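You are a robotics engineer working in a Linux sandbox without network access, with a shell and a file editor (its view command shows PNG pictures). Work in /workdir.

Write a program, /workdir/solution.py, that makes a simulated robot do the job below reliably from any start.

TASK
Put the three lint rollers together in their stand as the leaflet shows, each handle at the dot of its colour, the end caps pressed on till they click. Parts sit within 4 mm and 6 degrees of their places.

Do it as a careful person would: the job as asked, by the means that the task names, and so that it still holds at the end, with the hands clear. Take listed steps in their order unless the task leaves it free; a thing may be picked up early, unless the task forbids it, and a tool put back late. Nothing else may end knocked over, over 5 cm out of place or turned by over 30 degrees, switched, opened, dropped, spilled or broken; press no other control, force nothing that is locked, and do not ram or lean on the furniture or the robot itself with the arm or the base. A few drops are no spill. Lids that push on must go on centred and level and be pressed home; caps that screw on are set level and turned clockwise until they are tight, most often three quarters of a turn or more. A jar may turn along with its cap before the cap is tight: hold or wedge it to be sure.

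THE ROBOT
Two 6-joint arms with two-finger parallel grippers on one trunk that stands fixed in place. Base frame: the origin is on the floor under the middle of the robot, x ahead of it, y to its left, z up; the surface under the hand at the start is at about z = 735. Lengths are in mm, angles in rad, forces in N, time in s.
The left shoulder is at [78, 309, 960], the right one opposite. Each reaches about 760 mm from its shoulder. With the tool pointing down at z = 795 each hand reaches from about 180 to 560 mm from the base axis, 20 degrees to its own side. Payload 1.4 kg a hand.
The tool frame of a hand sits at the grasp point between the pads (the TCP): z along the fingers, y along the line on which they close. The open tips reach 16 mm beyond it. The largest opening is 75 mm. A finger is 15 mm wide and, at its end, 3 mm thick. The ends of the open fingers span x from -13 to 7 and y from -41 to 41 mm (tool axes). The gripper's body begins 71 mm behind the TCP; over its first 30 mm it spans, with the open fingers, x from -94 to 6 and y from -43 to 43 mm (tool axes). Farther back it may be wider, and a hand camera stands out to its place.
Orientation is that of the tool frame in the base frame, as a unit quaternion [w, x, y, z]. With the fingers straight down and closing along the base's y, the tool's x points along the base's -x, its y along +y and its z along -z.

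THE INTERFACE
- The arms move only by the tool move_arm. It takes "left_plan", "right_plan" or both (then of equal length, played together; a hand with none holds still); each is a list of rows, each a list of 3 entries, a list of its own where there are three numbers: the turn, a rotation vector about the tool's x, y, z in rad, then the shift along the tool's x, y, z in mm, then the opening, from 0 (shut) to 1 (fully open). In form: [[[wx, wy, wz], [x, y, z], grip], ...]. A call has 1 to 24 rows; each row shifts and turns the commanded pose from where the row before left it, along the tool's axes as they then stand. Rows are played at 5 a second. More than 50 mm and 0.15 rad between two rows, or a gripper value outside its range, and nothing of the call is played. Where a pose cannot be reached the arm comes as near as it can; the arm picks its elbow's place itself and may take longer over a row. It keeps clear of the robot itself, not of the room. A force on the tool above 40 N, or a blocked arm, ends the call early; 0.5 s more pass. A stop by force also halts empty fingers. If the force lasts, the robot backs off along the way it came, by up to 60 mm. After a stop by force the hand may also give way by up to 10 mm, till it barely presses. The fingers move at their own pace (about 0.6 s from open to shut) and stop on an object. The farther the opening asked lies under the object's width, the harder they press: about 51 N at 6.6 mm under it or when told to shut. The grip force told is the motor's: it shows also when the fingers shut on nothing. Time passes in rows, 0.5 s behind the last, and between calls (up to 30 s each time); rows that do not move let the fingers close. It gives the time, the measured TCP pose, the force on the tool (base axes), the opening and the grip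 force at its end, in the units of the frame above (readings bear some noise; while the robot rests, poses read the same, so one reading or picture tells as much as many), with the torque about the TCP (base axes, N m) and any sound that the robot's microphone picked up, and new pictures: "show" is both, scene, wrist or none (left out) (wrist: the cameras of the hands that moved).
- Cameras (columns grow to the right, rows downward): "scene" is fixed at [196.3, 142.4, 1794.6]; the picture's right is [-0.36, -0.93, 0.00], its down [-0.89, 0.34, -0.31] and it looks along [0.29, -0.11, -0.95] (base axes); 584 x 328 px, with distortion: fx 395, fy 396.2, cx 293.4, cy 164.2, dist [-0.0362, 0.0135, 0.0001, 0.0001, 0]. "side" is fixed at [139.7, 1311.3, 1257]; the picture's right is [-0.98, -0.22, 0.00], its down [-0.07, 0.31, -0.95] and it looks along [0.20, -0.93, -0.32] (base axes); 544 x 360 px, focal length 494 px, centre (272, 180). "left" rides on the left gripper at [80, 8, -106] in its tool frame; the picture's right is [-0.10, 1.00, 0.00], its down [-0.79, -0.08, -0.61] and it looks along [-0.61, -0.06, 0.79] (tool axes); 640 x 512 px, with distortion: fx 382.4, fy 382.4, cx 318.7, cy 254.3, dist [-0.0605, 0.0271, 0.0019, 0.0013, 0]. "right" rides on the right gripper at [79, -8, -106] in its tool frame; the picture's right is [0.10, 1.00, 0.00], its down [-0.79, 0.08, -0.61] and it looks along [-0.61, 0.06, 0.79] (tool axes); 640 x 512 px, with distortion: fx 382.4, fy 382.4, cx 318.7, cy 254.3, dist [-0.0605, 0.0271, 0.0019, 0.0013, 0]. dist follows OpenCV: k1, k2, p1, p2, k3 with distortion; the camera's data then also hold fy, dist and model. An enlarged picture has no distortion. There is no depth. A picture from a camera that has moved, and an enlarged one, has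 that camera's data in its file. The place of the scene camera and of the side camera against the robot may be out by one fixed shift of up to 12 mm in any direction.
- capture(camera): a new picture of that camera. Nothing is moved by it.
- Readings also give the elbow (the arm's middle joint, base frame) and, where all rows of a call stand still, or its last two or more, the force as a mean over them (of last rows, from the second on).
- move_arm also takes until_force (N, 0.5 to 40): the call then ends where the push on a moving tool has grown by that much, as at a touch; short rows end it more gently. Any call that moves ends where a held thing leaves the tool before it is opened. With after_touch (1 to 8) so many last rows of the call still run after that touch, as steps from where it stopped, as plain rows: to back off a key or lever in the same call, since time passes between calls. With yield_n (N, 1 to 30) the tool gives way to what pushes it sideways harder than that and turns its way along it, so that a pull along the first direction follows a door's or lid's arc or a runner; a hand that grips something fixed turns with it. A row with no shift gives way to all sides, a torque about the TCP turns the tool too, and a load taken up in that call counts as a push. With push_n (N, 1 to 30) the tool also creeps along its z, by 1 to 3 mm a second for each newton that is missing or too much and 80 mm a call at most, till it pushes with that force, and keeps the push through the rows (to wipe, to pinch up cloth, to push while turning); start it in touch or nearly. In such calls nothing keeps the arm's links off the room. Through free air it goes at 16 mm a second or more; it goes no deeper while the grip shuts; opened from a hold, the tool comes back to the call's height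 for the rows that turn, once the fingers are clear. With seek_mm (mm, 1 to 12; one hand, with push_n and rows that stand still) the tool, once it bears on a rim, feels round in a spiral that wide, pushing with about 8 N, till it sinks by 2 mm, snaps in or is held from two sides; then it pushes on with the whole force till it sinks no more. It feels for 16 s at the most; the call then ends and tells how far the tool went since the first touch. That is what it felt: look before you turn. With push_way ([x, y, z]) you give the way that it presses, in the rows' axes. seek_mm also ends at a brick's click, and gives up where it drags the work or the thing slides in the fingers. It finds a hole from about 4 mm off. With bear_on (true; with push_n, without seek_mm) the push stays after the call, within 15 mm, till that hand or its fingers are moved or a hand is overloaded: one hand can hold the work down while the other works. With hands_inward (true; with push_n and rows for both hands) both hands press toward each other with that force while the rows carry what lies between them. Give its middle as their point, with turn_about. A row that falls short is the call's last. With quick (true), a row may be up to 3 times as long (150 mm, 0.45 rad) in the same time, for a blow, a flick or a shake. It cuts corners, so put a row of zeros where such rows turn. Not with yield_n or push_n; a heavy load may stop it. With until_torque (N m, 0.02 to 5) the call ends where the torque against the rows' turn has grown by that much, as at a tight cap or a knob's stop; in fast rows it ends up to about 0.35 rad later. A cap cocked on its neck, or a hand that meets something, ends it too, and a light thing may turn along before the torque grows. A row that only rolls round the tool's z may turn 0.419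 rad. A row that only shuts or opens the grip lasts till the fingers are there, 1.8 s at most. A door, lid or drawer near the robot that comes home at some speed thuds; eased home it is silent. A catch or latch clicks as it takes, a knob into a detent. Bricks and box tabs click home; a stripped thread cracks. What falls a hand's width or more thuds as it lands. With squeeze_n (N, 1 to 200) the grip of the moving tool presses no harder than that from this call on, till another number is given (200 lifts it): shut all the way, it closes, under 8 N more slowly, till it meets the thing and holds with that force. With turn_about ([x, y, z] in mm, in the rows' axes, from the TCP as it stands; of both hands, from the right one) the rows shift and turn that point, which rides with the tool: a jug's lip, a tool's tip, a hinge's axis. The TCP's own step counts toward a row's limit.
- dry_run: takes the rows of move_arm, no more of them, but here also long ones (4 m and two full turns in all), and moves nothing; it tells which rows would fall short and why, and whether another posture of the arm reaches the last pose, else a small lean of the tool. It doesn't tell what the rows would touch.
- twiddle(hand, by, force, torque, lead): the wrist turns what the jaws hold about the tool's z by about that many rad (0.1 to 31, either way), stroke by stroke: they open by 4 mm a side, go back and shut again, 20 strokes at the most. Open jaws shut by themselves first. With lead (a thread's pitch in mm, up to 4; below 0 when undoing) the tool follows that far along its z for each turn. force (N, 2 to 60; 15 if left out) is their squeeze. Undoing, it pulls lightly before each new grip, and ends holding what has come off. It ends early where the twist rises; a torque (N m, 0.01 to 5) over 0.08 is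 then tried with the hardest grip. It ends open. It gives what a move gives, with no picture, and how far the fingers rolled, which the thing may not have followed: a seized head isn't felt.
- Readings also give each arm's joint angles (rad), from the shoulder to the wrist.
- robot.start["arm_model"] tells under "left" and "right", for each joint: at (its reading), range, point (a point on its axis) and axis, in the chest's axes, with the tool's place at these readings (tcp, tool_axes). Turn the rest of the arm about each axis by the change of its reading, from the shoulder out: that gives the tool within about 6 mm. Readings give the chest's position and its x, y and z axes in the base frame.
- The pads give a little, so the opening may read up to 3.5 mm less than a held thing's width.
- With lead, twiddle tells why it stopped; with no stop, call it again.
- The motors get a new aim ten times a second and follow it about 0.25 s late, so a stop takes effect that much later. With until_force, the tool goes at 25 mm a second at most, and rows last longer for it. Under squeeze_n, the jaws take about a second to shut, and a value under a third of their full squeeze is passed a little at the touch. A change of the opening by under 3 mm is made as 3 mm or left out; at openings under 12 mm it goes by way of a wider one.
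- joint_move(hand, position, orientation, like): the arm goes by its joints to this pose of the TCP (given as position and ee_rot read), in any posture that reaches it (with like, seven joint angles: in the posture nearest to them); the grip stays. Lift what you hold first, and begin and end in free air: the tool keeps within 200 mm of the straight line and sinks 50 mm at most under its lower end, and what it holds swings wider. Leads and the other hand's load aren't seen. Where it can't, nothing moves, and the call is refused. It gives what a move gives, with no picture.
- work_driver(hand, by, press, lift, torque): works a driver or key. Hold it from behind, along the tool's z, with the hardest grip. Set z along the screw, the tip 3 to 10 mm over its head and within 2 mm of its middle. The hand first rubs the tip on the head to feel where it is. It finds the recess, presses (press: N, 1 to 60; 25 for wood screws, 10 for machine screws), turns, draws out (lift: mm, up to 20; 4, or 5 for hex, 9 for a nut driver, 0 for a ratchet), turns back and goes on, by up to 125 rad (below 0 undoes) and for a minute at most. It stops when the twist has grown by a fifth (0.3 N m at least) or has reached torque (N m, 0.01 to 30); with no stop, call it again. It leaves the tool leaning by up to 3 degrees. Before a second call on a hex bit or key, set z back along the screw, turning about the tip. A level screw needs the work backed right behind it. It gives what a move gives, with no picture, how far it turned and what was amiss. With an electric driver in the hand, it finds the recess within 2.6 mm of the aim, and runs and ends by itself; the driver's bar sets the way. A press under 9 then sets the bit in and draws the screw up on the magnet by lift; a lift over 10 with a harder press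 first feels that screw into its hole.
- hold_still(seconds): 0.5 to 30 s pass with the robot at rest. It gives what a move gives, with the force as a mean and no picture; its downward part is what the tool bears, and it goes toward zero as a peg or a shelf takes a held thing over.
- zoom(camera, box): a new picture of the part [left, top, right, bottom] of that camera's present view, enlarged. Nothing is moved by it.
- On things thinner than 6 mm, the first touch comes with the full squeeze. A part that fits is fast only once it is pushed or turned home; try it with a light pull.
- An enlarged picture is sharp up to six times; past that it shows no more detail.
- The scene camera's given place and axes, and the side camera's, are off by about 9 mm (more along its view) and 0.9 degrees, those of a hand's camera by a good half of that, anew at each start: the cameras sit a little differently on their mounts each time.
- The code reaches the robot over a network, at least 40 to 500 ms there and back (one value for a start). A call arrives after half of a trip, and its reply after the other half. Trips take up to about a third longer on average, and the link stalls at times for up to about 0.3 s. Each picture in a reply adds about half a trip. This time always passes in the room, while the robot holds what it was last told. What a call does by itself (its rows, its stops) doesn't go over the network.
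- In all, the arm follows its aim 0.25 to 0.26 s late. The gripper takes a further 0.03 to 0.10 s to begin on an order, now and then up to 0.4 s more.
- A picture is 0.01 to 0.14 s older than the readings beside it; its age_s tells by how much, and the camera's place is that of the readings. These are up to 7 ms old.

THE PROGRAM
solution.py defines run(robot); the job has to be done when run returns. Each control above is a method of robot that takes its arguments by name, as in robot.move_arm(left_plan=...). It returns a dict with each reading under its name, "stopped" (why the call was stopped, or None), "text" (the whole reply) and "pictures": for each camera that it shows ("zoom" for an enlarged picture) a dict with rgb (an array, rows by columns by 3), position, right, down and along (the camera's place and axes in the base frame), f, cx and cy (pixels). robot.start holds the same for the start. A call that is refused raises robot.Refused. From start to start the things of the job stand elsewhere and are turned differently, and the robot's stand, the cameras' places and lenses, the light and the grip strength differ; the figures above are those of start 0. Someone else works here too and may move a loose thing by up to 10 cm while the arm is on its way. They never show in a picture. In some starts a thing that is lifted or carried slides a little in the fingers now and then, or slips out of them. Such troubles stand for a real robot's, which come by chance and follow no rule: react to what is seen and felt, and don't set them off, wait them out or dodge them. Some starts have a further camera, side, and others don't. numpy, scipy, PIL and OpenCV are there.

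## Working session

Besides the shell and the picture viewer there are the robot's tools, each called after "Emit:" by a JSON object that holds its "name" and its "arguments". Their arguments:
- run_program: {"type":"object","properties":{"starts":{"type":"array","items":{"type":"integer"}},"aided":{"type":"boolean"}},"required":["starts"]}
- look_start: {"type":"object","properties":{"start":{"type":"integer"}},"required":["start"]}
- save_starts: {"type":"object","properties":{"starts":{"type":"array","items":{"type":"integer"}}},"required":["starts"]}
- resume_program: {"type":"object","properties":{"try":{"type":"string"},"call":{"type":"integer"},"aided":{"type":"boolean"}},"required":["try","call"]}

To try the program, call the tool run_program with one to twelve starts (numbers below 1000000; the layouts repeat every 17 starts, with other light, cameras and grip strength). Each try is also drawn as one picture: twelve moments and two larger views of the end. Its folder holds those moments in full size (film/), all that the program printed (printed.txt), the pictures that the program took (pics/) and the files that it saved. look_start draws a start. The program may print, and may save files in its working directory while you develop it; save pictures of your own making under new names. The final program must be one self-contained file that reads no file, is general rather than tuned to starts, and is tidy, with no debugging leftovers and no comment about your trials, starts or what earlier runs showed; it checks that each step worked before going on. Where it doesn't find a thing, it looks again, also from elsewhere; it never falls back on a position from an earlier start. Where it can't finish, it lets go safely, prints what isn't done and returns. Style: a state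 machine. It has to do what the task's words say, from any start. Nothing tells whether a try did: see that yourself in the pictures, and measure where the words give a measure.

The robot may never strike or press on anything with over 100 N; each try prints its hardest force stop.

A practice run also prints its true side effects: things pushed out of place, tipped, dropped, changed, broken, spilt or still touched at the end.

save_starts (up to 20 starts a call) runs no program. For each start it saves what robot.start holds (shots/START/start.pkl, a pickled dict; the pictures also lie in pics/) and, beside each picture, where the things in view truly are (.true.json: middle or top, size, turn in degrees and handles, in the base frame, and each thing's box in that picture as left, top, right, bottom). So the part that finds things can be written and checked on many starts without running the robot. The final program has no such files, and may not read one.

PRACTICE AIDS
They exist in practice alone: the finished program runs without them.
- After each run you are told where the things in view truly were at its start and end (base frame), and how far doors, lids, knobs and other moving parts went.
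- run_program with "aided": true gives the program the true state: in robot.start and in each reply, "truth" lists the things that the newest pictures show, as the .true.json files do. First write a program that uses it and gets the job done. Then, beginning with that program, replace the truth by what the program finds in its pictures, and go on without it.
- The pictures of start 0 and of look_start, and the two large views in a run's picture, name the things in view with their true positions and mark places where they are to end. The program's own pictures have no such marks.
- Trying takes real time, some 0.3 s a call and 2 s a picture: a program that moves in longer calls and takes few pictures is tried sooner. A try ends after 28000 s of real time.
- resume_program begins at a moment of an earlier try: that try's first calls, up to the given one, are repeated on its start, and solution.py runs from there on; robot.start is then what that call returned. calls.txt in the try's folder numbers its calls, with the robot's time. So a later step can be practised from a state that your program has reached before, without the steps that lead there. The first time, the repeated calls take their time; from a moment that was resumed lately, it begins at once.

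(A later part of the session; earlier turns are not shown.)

```bash
cd /workdir; cp tmp/solution_057.py solution.py; for s in 1039 1047; do echo "=== $s"; grep -A40 -m1 "^DROP" runs/058_start$s/dev.txt | grep -E "^DROP|^#|!!!!|handle[0-9] (True|False|None)|^   #" | tr -s ' ' | cut -c1-170 | head -24; done; echo === 1044; grep -B12 -A4 -E "force|40 N" runs/058_start1044/dev.txt | tr -s ' '| cut -c1-190 | head -40
```

```text
=== 1039
DROP handle [520. 165. 906.]
#261 t313.9 BRING handle2 l [517. 165. 960.] p40 o 6.40 g 60.20 F [-1. 1.1 0.5] | in hand [-1.8 0.1 0.5] a38 tilt 2.7 true [ -0. -1.8 -40.1]
 v264 handle2 False [40 0.42 u0.15 s1] [47 0.38 u0.05 s11] [-0. -0. -0.1 0. 0.1 -0. ]
!!!! TROUBLE the handle is not seen in the fingers
#264 t316.1 RECOVER handle2 l [486. 47. 973.] p38 o 6.40 g 60.00 F [-1.3 1. -2.2] | in hand [-1.8 0.1 0.5] a38 tilt 0.4 true [ -2.9 -1.6 -40.7]
#265 t319.2 SURVEY handle2 l [483. 46. 995.] p38 o 6.40 g 60.10 F [-1.8 2. -2. ] | in hand [-1.8 0.1 0.5] a38 tilt 0.1 true [ -2.2 -1.3 -41.2]
 v0 handle0 True [179 0.93 u0.82 s0] [ 0. -0.1 -0. -0. -0. 0. ]
 v0 handle1 True [182 0.93 u0.86 s0] [-0. -0. -0.1 -0.1 0. 0. ]
#281 t324.9 CHOOSE handle2 l [ 191. 552. 1003.] p12 o 6.40 g 60.80 F [0.4 1.5 1.5] | in hand [-1.8 0.1 0.5] a38 tilt 25.5 true [ -3.3 -18.6 -38.4]
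#281 t324.9 BRING handle2 l [ 191. 552. 1003.] p12 o 6.40 g 60.80 F [0.4 1.5 1.5] | in hand [-1.8 0.1 0.5] a38 tilt 25.5 true [ -3.3 -18.6 -38.4]
 v284 handle2 False [44 0.46 u0.27 s1] [33 0.38 u0.28 s11] [ 0. 0. 0.1 0. 0.1 -0.1]
!!!! TROUBLE the handle is not seen in the fingers
#284 t333.8 RECOVER handle2 l [485. 49. 969.] p37 o 6.40 g 60.00 F [-1.8 0.8 -0.4] | in hand [-1.8 0.1 0.6] a38 tilt 0.8 true [ -2.5 -1.4 -37.7]
#285 t336.7 SURVEY handle2 l [485. 48. 992.] p37 o 6.40 g 60.40 F [-0.9 0.6 -0.9] | in hand [-1.8 0.1 0.6] a38 tilt 0.8 true [ -2.5 -0. -37.9]
 v0 handle0 True [182 0.94 u0.84 s0] [ 0. -0.1 -0. -0. -0. 0. ]
 v0 handle1 True [182 0.93 u0.88 s0] [-0. -0. -0.1 -0.1 0. 0. ]
#301 t342.4 CHOOSE handle2 l [ 192. 555. 1002.] p12 o 6.40 g 60.00 F [0.6 1.1 0.3] | in hand [-1.8 0.1 0.6] a38 tilt 25.8 true [ -3.5 -18.7 -36.8]
#301 t342.4 PUT_BACK handle2 l [ 192. 555. 1002.] p12 o 6.40 g 60.00 F [0.6 1.1 0.3] | in hand [-1.8 0.1 0.6] a38 tilt 25.8 true [ -3.5 -18.7 -36.8]
#301 t342.4 SET_DOWN handle2 l [ 192. 555. 1002.] p12 o 6.40 g 60.00 F [0.6 1.1 0.3] | in hand [-1.8 0.1 0.6] a38 tilt 25.8 true [ -3.5 -18.7 -36.8]
=== 1047
DROP handle [422. 510. 861.]
#280 t361.6 BRING handle0 l [420. 509. 920.] p23 o 6.30 g 53.00 F [-0.4 -0.9 -0.4] | in hand [-2.6 0. -0.1] a22 tilt 1.0 true [ 0.7 -2.6 -46. ]
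 v283 handle2 True [137 0.94 u0.78 s1] [-0.2 -0.4 -0.2 0.1 -0.1 -0.8]
 v283 handle1 True [145 0.90 u0.74 s1] [ 0. 0. 0. -0.1 -0.1 -0.1]
 v283 handle0 None [53 0.41 u0.24 s1] [84 0.62 u0.10 s9] [ 1.1 3.6 -16.9 1.3 -0.4 -1.1]
 v286 handle2 True [76 0.94 u0.68 s4] [ 0.6 -0.6 -0.6 0. 0.1 -0.1]
 v286 handle1 True [136 0.84 u0.63 s3] [ 0.2 -0.6 0.4 -0. 0.1 0. ]
 v286 handle0 None [46 0.35 u0.22 s1] [69 0.62 u0.23 s19] [ 6.8 27.3 -21.1 11.1 -3. 1.6]
#286 t369.8 INSERT handle0 l [512. 210. 964.] p24 o 6.30 g 52.70 F [-1.8 0.2 2.1] | in hand [-2.6 0. -0.1] a22 tilt 2.2 off [ 9.8 -0.1] h90.0 true [-15.9 -3.8 -43.9]
 v290 handle2 True [38 0.79 u0.46 s5] [38 0.79 u0.46 s2] [ 0.2 -0.9 -1. -0. 0.1 -0. ]
 v290 handle1 True [105 0.91 u0.79 s4] [ 0.2 -0.8 0.4 -0.1 0. -0.1]
 v290 handle0 False [37 0.28 u0.17 s1] [54 0.36 u0.03 s7] [-9.7 -2.9 -8.9 -1.8 4.4 -1.7]
!!!! TROUBLE the handle is not seen in the fingers
#290 t372.9 RECOVER handle0 l [534. 208. 959.] p29 o 6.30 g 53.30 F [3.5 0.3 7.5] | in hand [-2.6 0. -0. ] a22 tilt 7.5 true [-30.2 -1.6 -41.5]
#291 t376.0 SURVEY handle0 l [533. 210. 973.] p28 o 6.30 g 52.90 F [-3.6 0.6 -1.5] | in hand [-2.6 0. -0. ] a22 tilt 6.6 true [-33. -2.2 -41.9]
 #293 move_arm stopped in row 4 (left hand): the held thing left the tool; the commanded pose is now the measured one | stopped in row 4 (left hand): the held thing left 
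!!!! TROUBLE the left arm was stopped on its way: stopped in row 4 (left hand): the held thing left the tool; the commanded pose is now the measured one
#293 t378.7 RECOVER handle0 l [499. 368. 986.] p26 o 0.00 g 40.90 F [1. 0.8 0.2] | in hand [-2.6 0. -0. ] a22 tilt 3.9 true [ -14.8 -93.2 -104.6]
#294 t380.3 SURVEY handle0 l [ 479. 362. 1032.] p26 o 0.00 g 40.80 F [-0.1 0.9 -1.8] 
 find handle0 False [505. 369. 933.] [1. 0.97 0.73 0.59 0.43]
#314 t384.0 CHOOSE handle0 l [ 180. 576. 1012.] p19 o 0.00 g 40.90 F [1.7 0.6 1.1] 
#314 t384.0 SEARCH handle0 l [ 180. 576. 1012.] p19 o 0.00 g 40.90 F [1.7 0.6 1.1] 
 find handle0 False [505. 369. 933.] [0.66 0.66 0.64 0.63 0.62]
 find handle0 False [505. 369. 933.] [0.78 0.67 0.63 0.6 0.51]
=== 1044
 plan handle0 [448. 390. 744.] 26.49 left pitch 15 yaw -21 cpu 0.15
#679 t1475.0 FETCH handle0 l [ 182. 568. 1005.] p15 o 74.70 g 0.00 F [ 0.2 -1. -0.1] 
 v682 handle0 True [147 0.77 u0.31 s0] [147 0.77 u0.21 s0] [-0.1 -0. 1.2 -0.1 -0.2 0.1]
 v685 fingers True [71 0.99 u0.95 s1] [-0. -0. -0. 0. 0.1 -0.1]
 v685 handle0 None [50 0.64 u0.29 s47] [46 0.61 u0.22 s4] [-0.4 -5.2 -4.8 1.1 0.4 -0.6]
 v687 handle0 True [50 0.63 u0.25 s1] [50 0.63 u0.25 s1] [-0.4 0.8 0.4 -0. 0.2 0. ]
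 settle False 10 [ 5.7 7.9 40.3] -> [18.1 7.4 40.3]
 v699 handle0 True [63 0.93 u0.74 s30] [63 0.93 u0.74 s30] [-2. -1.1 -3. 0.7 0.1 -0.3]
 pinch 7.60 7.80 0.10
 pinch 7.60 6.20 0.03
 pinch 7.60 7.20 0.10
 pinch 7.60 6.70 0.05
 #721 move_arm stopped in row 1 (left hand): the force on the tool passed its limit at 40 N (the readings are from after the stop); the commanded pose is now the measured one | heard: thud s
 pinch 7.60 6.60 0.05
 pinch 7.54 7.20 0.00
 pinch 7.54 8.20 0.05
 pinch 7.54 8.30 0.03
```

```bash
cd /workdir; cmp solution.py tmp/solution_057.py && echo same; wc -l solution.py src/*.py
```

```text
same
  1870 solution.py
    95 src/a_head.py
   203 src/b_shapes.py
   184 src/c_vision.py
   238 src/d_model.py
   459 src/e_rig.py
   201 src/f_plan.py
   502 src/g_job.py
  3752 total
```

```bash
cd /workdir; cat src/g_job.py
```

```text
# ---------------------------------------------------------------- the job

class Job:
    """The state machine. Each state is a method that returns the next one; a Trouble leads to recover."""

    PATIENCE = 10    # failures after which a part is given up

    def __init__(self, robot):
        self.rig = Rig(robot)
        self.stand, self.leaflet = self.rig.parts[:2]
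        self.rollers = [[], [], []]
        self.arm, self.part, self.socket, self.plan = self.rig.arms[0], None, None, NO_PLAN
        self.turn = None
        self.clicked = False
        self.troubles = self.attempts = 0

    def run(self, state):
        while state:
            try:
                state = state()
            except (Trouble, self.rig.robot.Refused) as trouble:
                print("Trouble:", trouble)
                self.troubles += 1
                state = self.recover if self.troubles < 45 else self.give_up

    # ---- what is known

    @property
    def kind(self):
        return KINDS[self.part.kind]

    def planner(self):
        return Planner(self.rig, self.part, self.place)

    def loose(self, kind):
        return [part for part in self.rig.parts if part.kind == kind and not any(part in roller for roller in self.rollers)]

    def socket_of(self, handle):
        """The socket whose dot has the handle's colour."""
        handles = [part for part in self.rig.parts if part.kind == "handle" and part.tints is not None]
        tints = np.array([part.tints.mean(0) for part in handles])
        orders = itertools.permutations(range(3), len(handles))
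        return min(orders, key=lambda order: np.abs(tints - self.stand.tints[list(order)]).sum())[handles.index(handle)]

    def place(self, height):
        """The upright pose of the present part at this height over its support's foot."""
        T = self.stand.pose @ shift(SOCKET_XS[self.socket], SOCKET_Y, height)
        if self.part.kind != "handle":
            T[:3, 3] = apply(self.rollers[self.socket][0].pose, (0, 0, height))
        return T

    def height(self):
        """How high the part's underside is over its support's foot."""
        return (self.part.pose - self.place(0))[2, 3]

    def built(self):
        return [self.stand] + sum(self.rollers, [])

    def mount(self, part, doubt=0):
        """Takes the part to sit in its place on the present roller."""
        seat = KINDS[part.kind].seat
        if part.kind == "handle":
            part.parent, part.T = self.stand, shift(SOCKET_XS[self.socket], SOCKET_Y, seat)
        else:
            part.parent, part.T = self.rollers[self.socket][0], shift(z=seat)
        part.lost = False
        self.rig.filter.forget(part.at, part.slack() + doubt)

    def holding(self):
        return self.arm.held is not None and -4 < self.arm.opening - self.kind.width < 3

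    def check_hold(self):
        if not self.holding():
            raise Trouble(f"the {self.part.kind} has slipped out of the fingers")

    def look(self, others=()):
        """Follows these things and the held part in a picture from the hand."""
        rig, arm, part = self.rig, self.arm, self.part
        self.check_hold()
        view = rig.capture(arm)
        seen = [rig.see(view, arm.camera, other) for other in others]
        if rig.see(view, arm.camera, part) is False and not self.find_in_hand(view, range(-40, 41, 10)):
            raise Trouble(f"the {part.kind} is not seen in the fingers")
        return seen

    def find_in_hand(self, view, angles):
        """Finds a part that has turned or slid between the fingers."""
        rig, arm, part = self.rig, self.arm, self.part
        before, fits = part.T, []
        pivot = shift(*apply(before, apply(inv(before), PIVOT) * UP))
        for angle in angles:
            part.T = pivot @ pose(rot([0, angle * DEG, 0])) @ inv(pivot) @ before
            doubt = part.about(arm.pose @ pivot, (4, 0.7, 4), (2, 5, 2)) + spread((0, 0, 8), (0, 0, 10))
            fits.append(Fit(view, rig.visible(view, arm.camera, part), inv(arm.camera.pose) @ part.pose, doubt))
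        fit = max(fits, key=lambda fit: fit.good * (fit.count * fit.share - 0.3 * fit.surprise))
        part.T = arm.camera.T @ fit.T if fit.good else before
        if fit.good:
            rig.filter.forget(part.at, fit.cov)
            rig.take_in(arm.camera, part, fit)
        return fit.good

    def let_go(self):
        """Opens the fingers and draws them back."""
        rig, arm, part = self.rig, self.arm, self.part
        rig.set_opening(arm, self.kind.width + 16)
        rig.filter.attach(part, rig.world)
        arm.held = None
        rig.back_off(arm, -60 * arm.pose[:3, 2])

    # ---- states: finding and choosing

    def survey(self):
        """Takes stock from above, with the arms out of the way."""
        rig = self.rig
        for arm in rig.arms:
            rig.park(arm)
        view = rig.overview(box(np.arange(*AREA[0], 20), np.arange(*AREA[1], 20), (TABLE, TABLE + 80)))
        for part in rig.parts:
            if not part.lost and part.parent is rig.world and part is not self.leaflet:
                part.lost = rig.see(view, rig.scene, part) is False
        for part in rig.parts:
            if part.lost:
                rig.find(rig.whole_scene() if part is self.leaflet else view, rig.scene, part)
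        if not any(arm.calibrated for arm in rig.arms):
            rig.see_slab(rig.whole_scene())
        rig.note_clutter(view)
        return self.choose

    def search(self):
        """Looks for what is not seen from above with the cameras of the hands, for the stand before all else."""
        rig = self.rig
        wanted = [self.stand] if self.stand.lost else [part for part in rig.parts[2:] if part.lost and not part.sought]
        spots = box((300, 450, 600), (-200, 0, 200, 380, 530), [TABLE])
        for spot in sorted(spots, key=lambda spot: np.linalg.norm(spot - wanted[0].middle)):
            self.arm = arm = rig.arms[int(spot[1] < 0)]
            if not (arm.calibrated or self.stand.lost):
                return self.calibrate
            rig.park(rig.other(arm))
            arm.grip = 1.0
            if rig.vantage(arm, spot, 380, (0, 20, -20)[int(wanted[0].failures / 2) % 3]):
                view = rig.capture(arm)
                for part in wanted:
                    if part.lost:
                        rig.find(view, arm.camera, part)
                if not any(part.lost for part in wanted):
                    return self.choose
        for part in wanted:
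            part.sought, part.failures = part.lost, part.failures + 2 * part.lost
        return self.survey if self.stand.failures < self.PATIENCE else self.give_up

    def choose(self):
        """Picks the next part in the leaflet's order, and plans how to move it."""
        rig = self.rig
        if self.arm.held:
            return self.bring if self.attempts < 2 and self.plan.rest is None and not self.stand.lost else self.put_back
        if self.stand.lost or any(part.lost and not part.sought for part in rig.parts[2:]):
            return self.search
        for step, kind in enumerate(STEPS):
            parts = [part for part in self.loose(kind) if part.failures < self.PATIENCE]
            sockets = [socket for socket, roller in enumerate(self.rollers) if len(roller) == step]
            if parts and sockets:
                break
        else:
            return self.inspect
        if self.part not in parts or self.plan.rest is None or self.part.lost:
            self.part = min(parts, key=lambda part: (part.lost, part.failures, np.linalg.norm(part.middle - self.stand.middle)))
        if self.part.lost:
            self.part.sought = False
            return self.search
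        self.socket = self.socket_of(self.part) if kind == "handle" else sockets[0]
        self.plan = self.planner().plan()
        if self.plan.merit == -np.inf:
            raise Trouble(f"there is no way to take a {kind}")
        self.arm = self.plan.arm
        rig.park(rig.other(self.arm))
        return self.fetch if self.arm.calibrated else self.calibrate

    def calibrate(self):
        """Learns the errors of the arm and its camera from the fingers and the stand."""
        rig, arm, seen = self.rig, self.arm, 0
        rig.park(rig.other(arm))
        arm.grip = 1.0
        for distance, turn in ((420, 0), (340, 15), (340, -15), (480, 10), (380, -25)):
            if rig.vantage(arm, self.stand.middle, distance, turn) and rig.look(arm, [self.stand], fingers=True)[self.stand]:
                rig.look(arm, rig.parts[2:])
                seen += 1
            if seen == 2:
                arm.calibrated = True
                return self.choose
        self.stand.lost = True
        raise Trouble("the hand's camera does not find the stand")

    # ---- states: taking

    def fetch(self):
        """Closes in on the part, looking at each stage, and pinches it."""
        rig, arm, part, kind = self.rig, self.arm, self.part, self.kind
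        hold, axis = self.plan.hold, part.pose[:3, 2]
        low = apply(part.pose @ hold, TIP)[2] < TABLE + 25
        pad = TIP if low else PAD

        def confirm(others=(), **options):
            if rig.look(arm, [part, *others], **options)[part] is False:
                rig.miss(part)
                raise Trouble(f"a {part.kind} is not where it was")
            if part.pose[:3, 2] @ axis < 0:
                raise Trouble(f"a {part.kind} lies the other way round")

        arm.grip = self.plan.opening / OPEN
        if not part.upright and rig.vantage(arm, part.middle, 280):
            confirm(other for other in self.loose("handle") if other is not part)
        rig.travel(arm, arm.reach(part.pose @ hold @ shift(z=-65)))
        confirm(fingers=True)
        rig.slide(arm, part.pose @ hold @ shift(z=-25), step=15)
        confirm(still=not part.upright)    # the fingers' shadow across a rod looks like its end
        rig.slide(arm, shift(z=3 * low) @ part.pose @ hold, step=5)
        for _ in range(3):
            target = apply(part.pose @ hold, pad)
            rig.settle(arm, pad, target, (1.5, 1.5, 1.2) if low else (2.5, 2.5, 4))
            confirm(still=not part.upright)
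            if np.linalg.norm(apply(part.pose @ hold, pad) - target) < 1.5:
                break
        pivoting = not part.upright and self.plan.rest is None
        if pivoting:
            self.pinch_lightly()
        else:
            rig.set_opening(arm, 0, rows=6, squeeze_n=kind.squeeze)
        if not -4 < arm.opening - kind.width < 3:
            raise Trouble(f"the fingers did not close on the {part.kind}")
        rig.filter.attach(part, arm)
        arm.held, self.clicked, self.attempts = part, False, 0
        part.T = shift(y=-apply(part.T, apply(hold, pad) * UP)[1]) @ part.T
        rig.filter.loosen(part.at, part.about(arm.pose, (1, 0.5, 1), (1.5, 1, 2)))
        return self.raise_handle if pivoting else self.lift

    def squeeze(self):
        """The grip force, as the mean of four readings."""
        return np.mean([self.arm.squeeze] + [self.rig.rest(self.arm).squeeze for _ in range(3)])

    def pinch_lightly(self):
        """Takes the rod's end so lightly that it can turn between the fingers; the force settles as the pinch is repeated."""
        rig, arm, gap = self.rig, self.arm, self.kind.width - 0.4
        for tries in range(1, 31):
            rig.set_opening(arm, self.kind.width + 6, squeeze_n=200)
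            rig.set_opening(arm, gap, rows=5)
            force = self.squeeze()
            say('   pinch', gap, arm.opening, force)
            if 0.75 < force < 2.1 and arm.opening < gap + 0.45:
                return
            if tries % 5 == 0:
                gap += 0.06 * np.sign(force - 1.5)
        raise Trouble("no light hold on the rod")

    def raise_handle(self):
        """Lifts the rod's end, so that the handle's weight turns it between the fingers; then grips it and turns it upright."""
        rig, arm, part = self.rig, self.arm, self.part
        start, hold, way = arm.q, part.T, self.planner().raising(arm, arm.pose, part.pose, 0.05)
        if not way:
            self.let_go()
            raise Trouble("a handle cannot be raised where it lies")
        raising, hanging, standing = way
        rig.follow(arm, raising, step=12, rest=1)
        part.T = hanging
        rig.filter.forget(part.at, part.about(arm.pose @ shift(*PIVOT), (2, 0.5, 2), (1.5, 5, 2)) + spread((0, 0, 3), (0, 0, 4)))
        hangs = rig.look(arm, [part])[part] and pitch_of(inv(part.T)) < pitch_of(inv(hanging)) + 16
        if not hangs and self.squeeze() > 0.4:
            rig.follow(arm, raising[-2::-1] + [start], step=12, rest=1)
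            part.T = hold
            self.let_go()
            raise Trouble("a handle did not turn between the fingers")
        rig.set_opening(arm, 0, rows=5, squeeze_n=200)
        rig.filter.loosen(part.at, part.about(arm.pose @ shift(*PIVOT), (1, 0.5, 1), (1.5, 3, 2)) + spread(0, (0, 0, 3)))
        self.plan = self.plan._replace(rest=part.pose)
        self.check_hold()
        rig.follow(arm, standing, step=12, rest=1)
        return self.stand_handle

    def stand_handle(self):
        """Sees, also from above, how the handle hangs, and corrects that till it would stand by itself."""
        rig, arm, part = self.rig, self.arm, self.part
        self.look()
        for _ in range(3):
            rig.filter.loosen(part.at, part.about(arm.pose @ shift(*PIVOT), 0.3, (0.3, 1.5, 0.3)))
            rig.see(rig.overview(apply(part.pose, part.shape.points)), rig.scene, part)
            watch(rig, part.middle, 3)
            rest = resting(part.shape, turn_onto(part.pose[:3, 2], UP) @ part.pose[:3, :3], part.middle[:2])
            tools = [shift(z=height) @ rest @ inv(part.T) for height in (10, -2)]
            if min(arm.margin(arm.solve(tool)) for tool in tools) < 0.03:
                rest = resting(part.shape, part.pose[:3, :3], part.middle[:2])
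            if angle_between(part.pose[:3, 2], rest[:3, 2]) < 1.5 * DEG:
                break
            rig.slide(arm, tools[0], step=8, rest=1)
        self.plan = self.plan._replace(rest=rest)
        return self.release

    def lift(self):
        """Lifts the part a little, and puts it down again if it has slid far in the fingers."""
        rest, hold = self.part.pose, self.part.T
        self.rig.slide(self.arm, shift(z=35) @ self.arm.pose, step=15)
        self.look()
        if np.linalg.norm((self.part.T - hold)[:3, 3]) > 15 and self.part.upright:
            self.plan = self.plan._replace(rest=rest)
        return self.bring if self.plan.rest is None else self.set_down

    # ---- states: putting

    def set_down(self):
        """Carries the part to its place on the table, where it can be taken anew."""
        self.rig.travel(self.arm, self.arm.reach(shift(z=30) @ self.plan.rest @ inv(self.part.T)))
        self.part.failures += 0.5
        if self.part.kind == "handle" and self.plan.rest[2, 2] > 0.9:
            return self.stand_handle
        self.look()
        return self.release

    def release(self):
        """Lowers the part onto the table, lets go, and sees how it has come to rest."""
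        rig, arm, part, rest = self.rig, self.arm, self.part, self.plan.rest
        self.check_hold()
        rig.slide(arm, shift(z=-1.5) @ rest @ inv(part.T), step=5)
        watch(rig, part.middle, 3)
        self.let_go()
        axis = UP * np.round(rest[2, 2]) if abs(rest[2, 2]) > 0.5 else rest[:3, 2] * (1, 1, abs(rest[2, 2]) < 0.12)
        part.T = resting(part.shape, turn_onto(part.pose[:3, 2], axis) @ part.pose[:3, :3], part.middle[:2])
        rig.filter.forget(part.at, part.on_table(2 + 25 * angle_between(rest[:3, 2], axis), 3))
        if rig.look(arm, [part])[part] is False:
            part.lost = True
            raise Trouble(f"the {part.kind} is not where it was put")
        return self.choose

    def put_back(self):
        """Gets rid of a part that cannot be fitted as it is held."""
        planner, grasps = self.planner(), [Plan(np.inf, self.arm, inv(self.part.T))]
        plans = (plan for tilt in (*self.kind.tilts, 180) for plan in planner.carries(grasps, tilt) if plan.merit > -np.inf)
        self.plan = next(plans, NO_PLAN)
        if self.plan.rest is None:
            raise Trouble(f"there is no place to put the {self.part.kind} down")
        return self.set_down

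    def tool_for(self, height):
        """The tool's pose that holds the part upright at this height over its support's foot."""
        return turned(self.part, self.place(height), self.turn * DEG) @ inv(self.part.T)

    def bring(self):
        """Carries the part to above its support, and sees that the stand is still there."""
        rig, arm, kind = self.rig, self.arm, self.kind
        merit, self.turn = self.planner().put_on(arm, inv(self.part.T))
        if merit == -np.inf:
            return self.put_back
        stops = [self.tool_for(kind.mouth + 32)]
        if self.part.kind == "handle":
            tool = self.tool_for(kind.mouth + 55)
            back = max(0, 3.2 * np.arccos(-tool[2, 2]) / DEG - 45) * unit(tool[:3, 0] * (1, 1, 0))
            stops[:0] = [T for T in (shift(*share * back) @ tool for share in (1, 0.7, 0.4)) if rig.suits(arm, T, 20)][:1]
        for tool in stops:
            rig.travel(arm, arm.reach(tool))
            seen = self.look(self.built())
            if seen.count(False) > seen.count(True):
                self.stand.lost = True
                raise Trouble("the stand is not where it was")
        return self.insert

    def insert(self):
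        """Lines the part up and feeds it on. Where it meets a rim instead, that tells its height, and it is tried again."""
        rig, arm, part, kind = self.rig, self.arm, self.part, self.kind
        roller = self.rollers[self.socket]
        for aside in ((0, 0), (0, 0), (1.8, 0), (-1.8, 0), (0, 1.5), (0, -1.5), (3.5, 0), (-3.5, 0)):
            aside = shift(*aside @ unit(arm.pose[:3, :2].T * (1, 1, 0)))
            rig.slide(arm, self.tool_for(kind.mouth + 17))
            self.look(self.built())
            foot, drift = part.T[:3, 3], arm.levers(part.T[:3, 3])[:, 1]
            rig.slide(arm, shift(*(9 * drift / drift[2])) @ aside @ self.tool_for(kind.mouth - 1), step=4)
            self.look(self.built())
            target = (aside @ self.place(kind.mouth - kind.bevel))[:3, 3]
            within = 0.5 + 0.1 * kind.bevel
            settled = rig.settle(arm, foot, target, (within, within, 1), along_shoulder=True)
            if settled:
                watch(rig, part.pose[:3, 3], 6)
                rig.nudge(arm, np.eye(6)[1] * (kind.mouth - 11 - self.height()) / drift[2])
                watch(rig, part.pose[:3, 3], 6)
            if not roller and 1.5 < kind.mouth - self.height() < 6:
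                rig.push_down(arm, foot, 10)
                watch(rig, part.pose[:3, 3], 6)
            if self.height() < kind.mouth - 4 - kind.bevel / 2 and np.linalg.norm((part.pose - self.place(0))[:2, 3]) < 8:
                return self.press if part.kind == "cap" else self.seat
            if roller and self.height() < kind.mouth + 6 and settled:
                self.look(other for other in self.built() if other not in roller)
                touching = shift(z=kind.mouth - self.height()) @ part.pose
                rig.filter.observe(roller[0], part, inv(roller[0].pose) @ touching, np.diag([0, 0, 5, 0, 0, 0]))
                watch(rig, part.pose[:3, 3], 6)
                self.mount(roller[0])
            if not settled:
                rig.travel(arm, arm.reach(self.tool_for(kind.mouth + 20)))
        self.attempts += 1
        raise Trouble(f"the {part.kind} does not go on")

    def press(self):
        """Presses the cap down, harder each time, till it clicks."""
        rig, arm = self.rig, self.arm
        for force in (10, 15, 19, 23, 26, 29, 32, 34):
            rig.sounds.clear()
            rig.push_down(arm, self.part.T[:3, 3], force)
            say('   push', force, rig.sounds)
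            watch(rig, self.part.pose[:3, 3], 6)
            if rig.sounds[-1:] == ["snap"]:
                self.clicked = True
                return self.seat
            if not self.holding() or abs(self.height() - self.kind.seat - 2) > 7:
                break
        raise Trouble("the cap does not click")

    def seat(self):
        """Lowers the part home and lets go."""
        rig, arm, part = self.rig, self.arm, self.part
        if part.kind != "cap":
            home = self.place(self.kind.seat - 5)
            home[:2, 3] = apply(self.stand.pose, (SOCKET_XS[self.socket], SOCKET_Y, 0))[:2]
            rig.slide(arm, turned(part, home, self.turn * DEG) @ inv(part.T), step=6)
        watch(rig, part.pose[:3, 3] + 40 * UP, 6)
        self.let_go()
        return self.check

    # ---- states: checking

    def sits(self, part):
        """Whether the hand's camera sees the part at its height on the present roller, or at least nothing against that."""
        rig, arm, verdicts = self.rig, self.arm, []
        self.mount(part, spread((0.5, 0.5, 5), 1))
        for distance, turn in ((300, 0), (260, 20), (260, -20)):
            if rig.vantage(arm, self.stand.middle + 70 * UP, distance, turn):
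                verdicts.append(rig.look(arm, [other for other in self.built() if other is not part] + [part])[part])
                if verdicts[-1]:
                    say('   sits', part.T[2, 3] - KINDS[part.kind].seat)
                    return abs(part.T[2, 3] - KINDS[part.kind].seat) < 4
        return False not in verdicts

    def check(self):
        """Makes sure that the part has come to rest in its place."""
        rig, part, roller = self.rig, self.part, self.rollers[self.socket]
        if roller:
            self.mount(roller[0])
        sits = self.sits(part)
        if sits and (part.kind != "cap" or (self.clicked and rig.sounds[-1:] != ["pop"])):
            self.mount(part)
            roller.append(part)
            return self.choose
        rig.filter.attach(part, rig.world)
        part.lost, part.failures = not sits, part.failures + 1
        return self.choose if sits else self.survey

    def inspect(self):
        """Looks once more at the top part of each roller, and takes up the work again where one is amiss."""
        for self.socket, roller in enumerate(self.rollers):
            if roller and not self.sits(roller[-1]):
                part = roller.pop()
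                self.rig.filter.attach(part, self.rig.world)
                part.lost, part.failures = True, part.failures + 1
                return self.survey
        return self.finish

    def recover(self):
        """Gets the hand clear after a step that failed."""
        rig, arm, part = self.rig, self.arm, self.part
        if part is None:
            return self.survey
        part.failures += 1
        self.attempts += 1
        over = arm.held and self.socket is not None and np.linalg.norm((part.pose - self.place(0))[:2, 3]) < 25
        if self.holding():
            rig.back_off(arm, UP * (max(0, self.kind.mouth + 25 - self.height()) if over else 25))
            return self.survey
        if arm.held:
            rig.filter.attach(part, rig.world)
            arm.held, part.lost = None, True
        elif arm.opening < self.kind.width + 9 and arm.pose[2, 3] < TABLE + 200:
            rig.set_opening(arm, self.kind.width + 12)
        rig.back_off(arm, -50 * arm.pose[:3, 2])
        return self.check if over else self.survey

    def give_up(self):
        """Puts down what is held, as well as it can."""
        with contextlib.suppress(Trouble, self.rig.robot.Refused):
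            if self.holding() and self.put_back() == self.set_down:
                state = self.set_down
                while self.arm.held:
                    state = state()
        return self.finish

    def finish(self):
        """Takes the hands clear and tells what is left to do."""
        for arm in self.rig.arms:
            with contextlib.suppress(Trouble, self.rig.robot.Refused):
                self.rig.park(arm)
        missing = [f"{kind} of roller {k + 1}" for k, roller in enumerate(self.rollers) for kind in STEPS[len(roller):]]
        print("Not done: " + ", ".join(missing) if missing else "All three rollers are together in their stand.")


def run(robot):
    job = Job(robot)
    job.run(job.survey)
```

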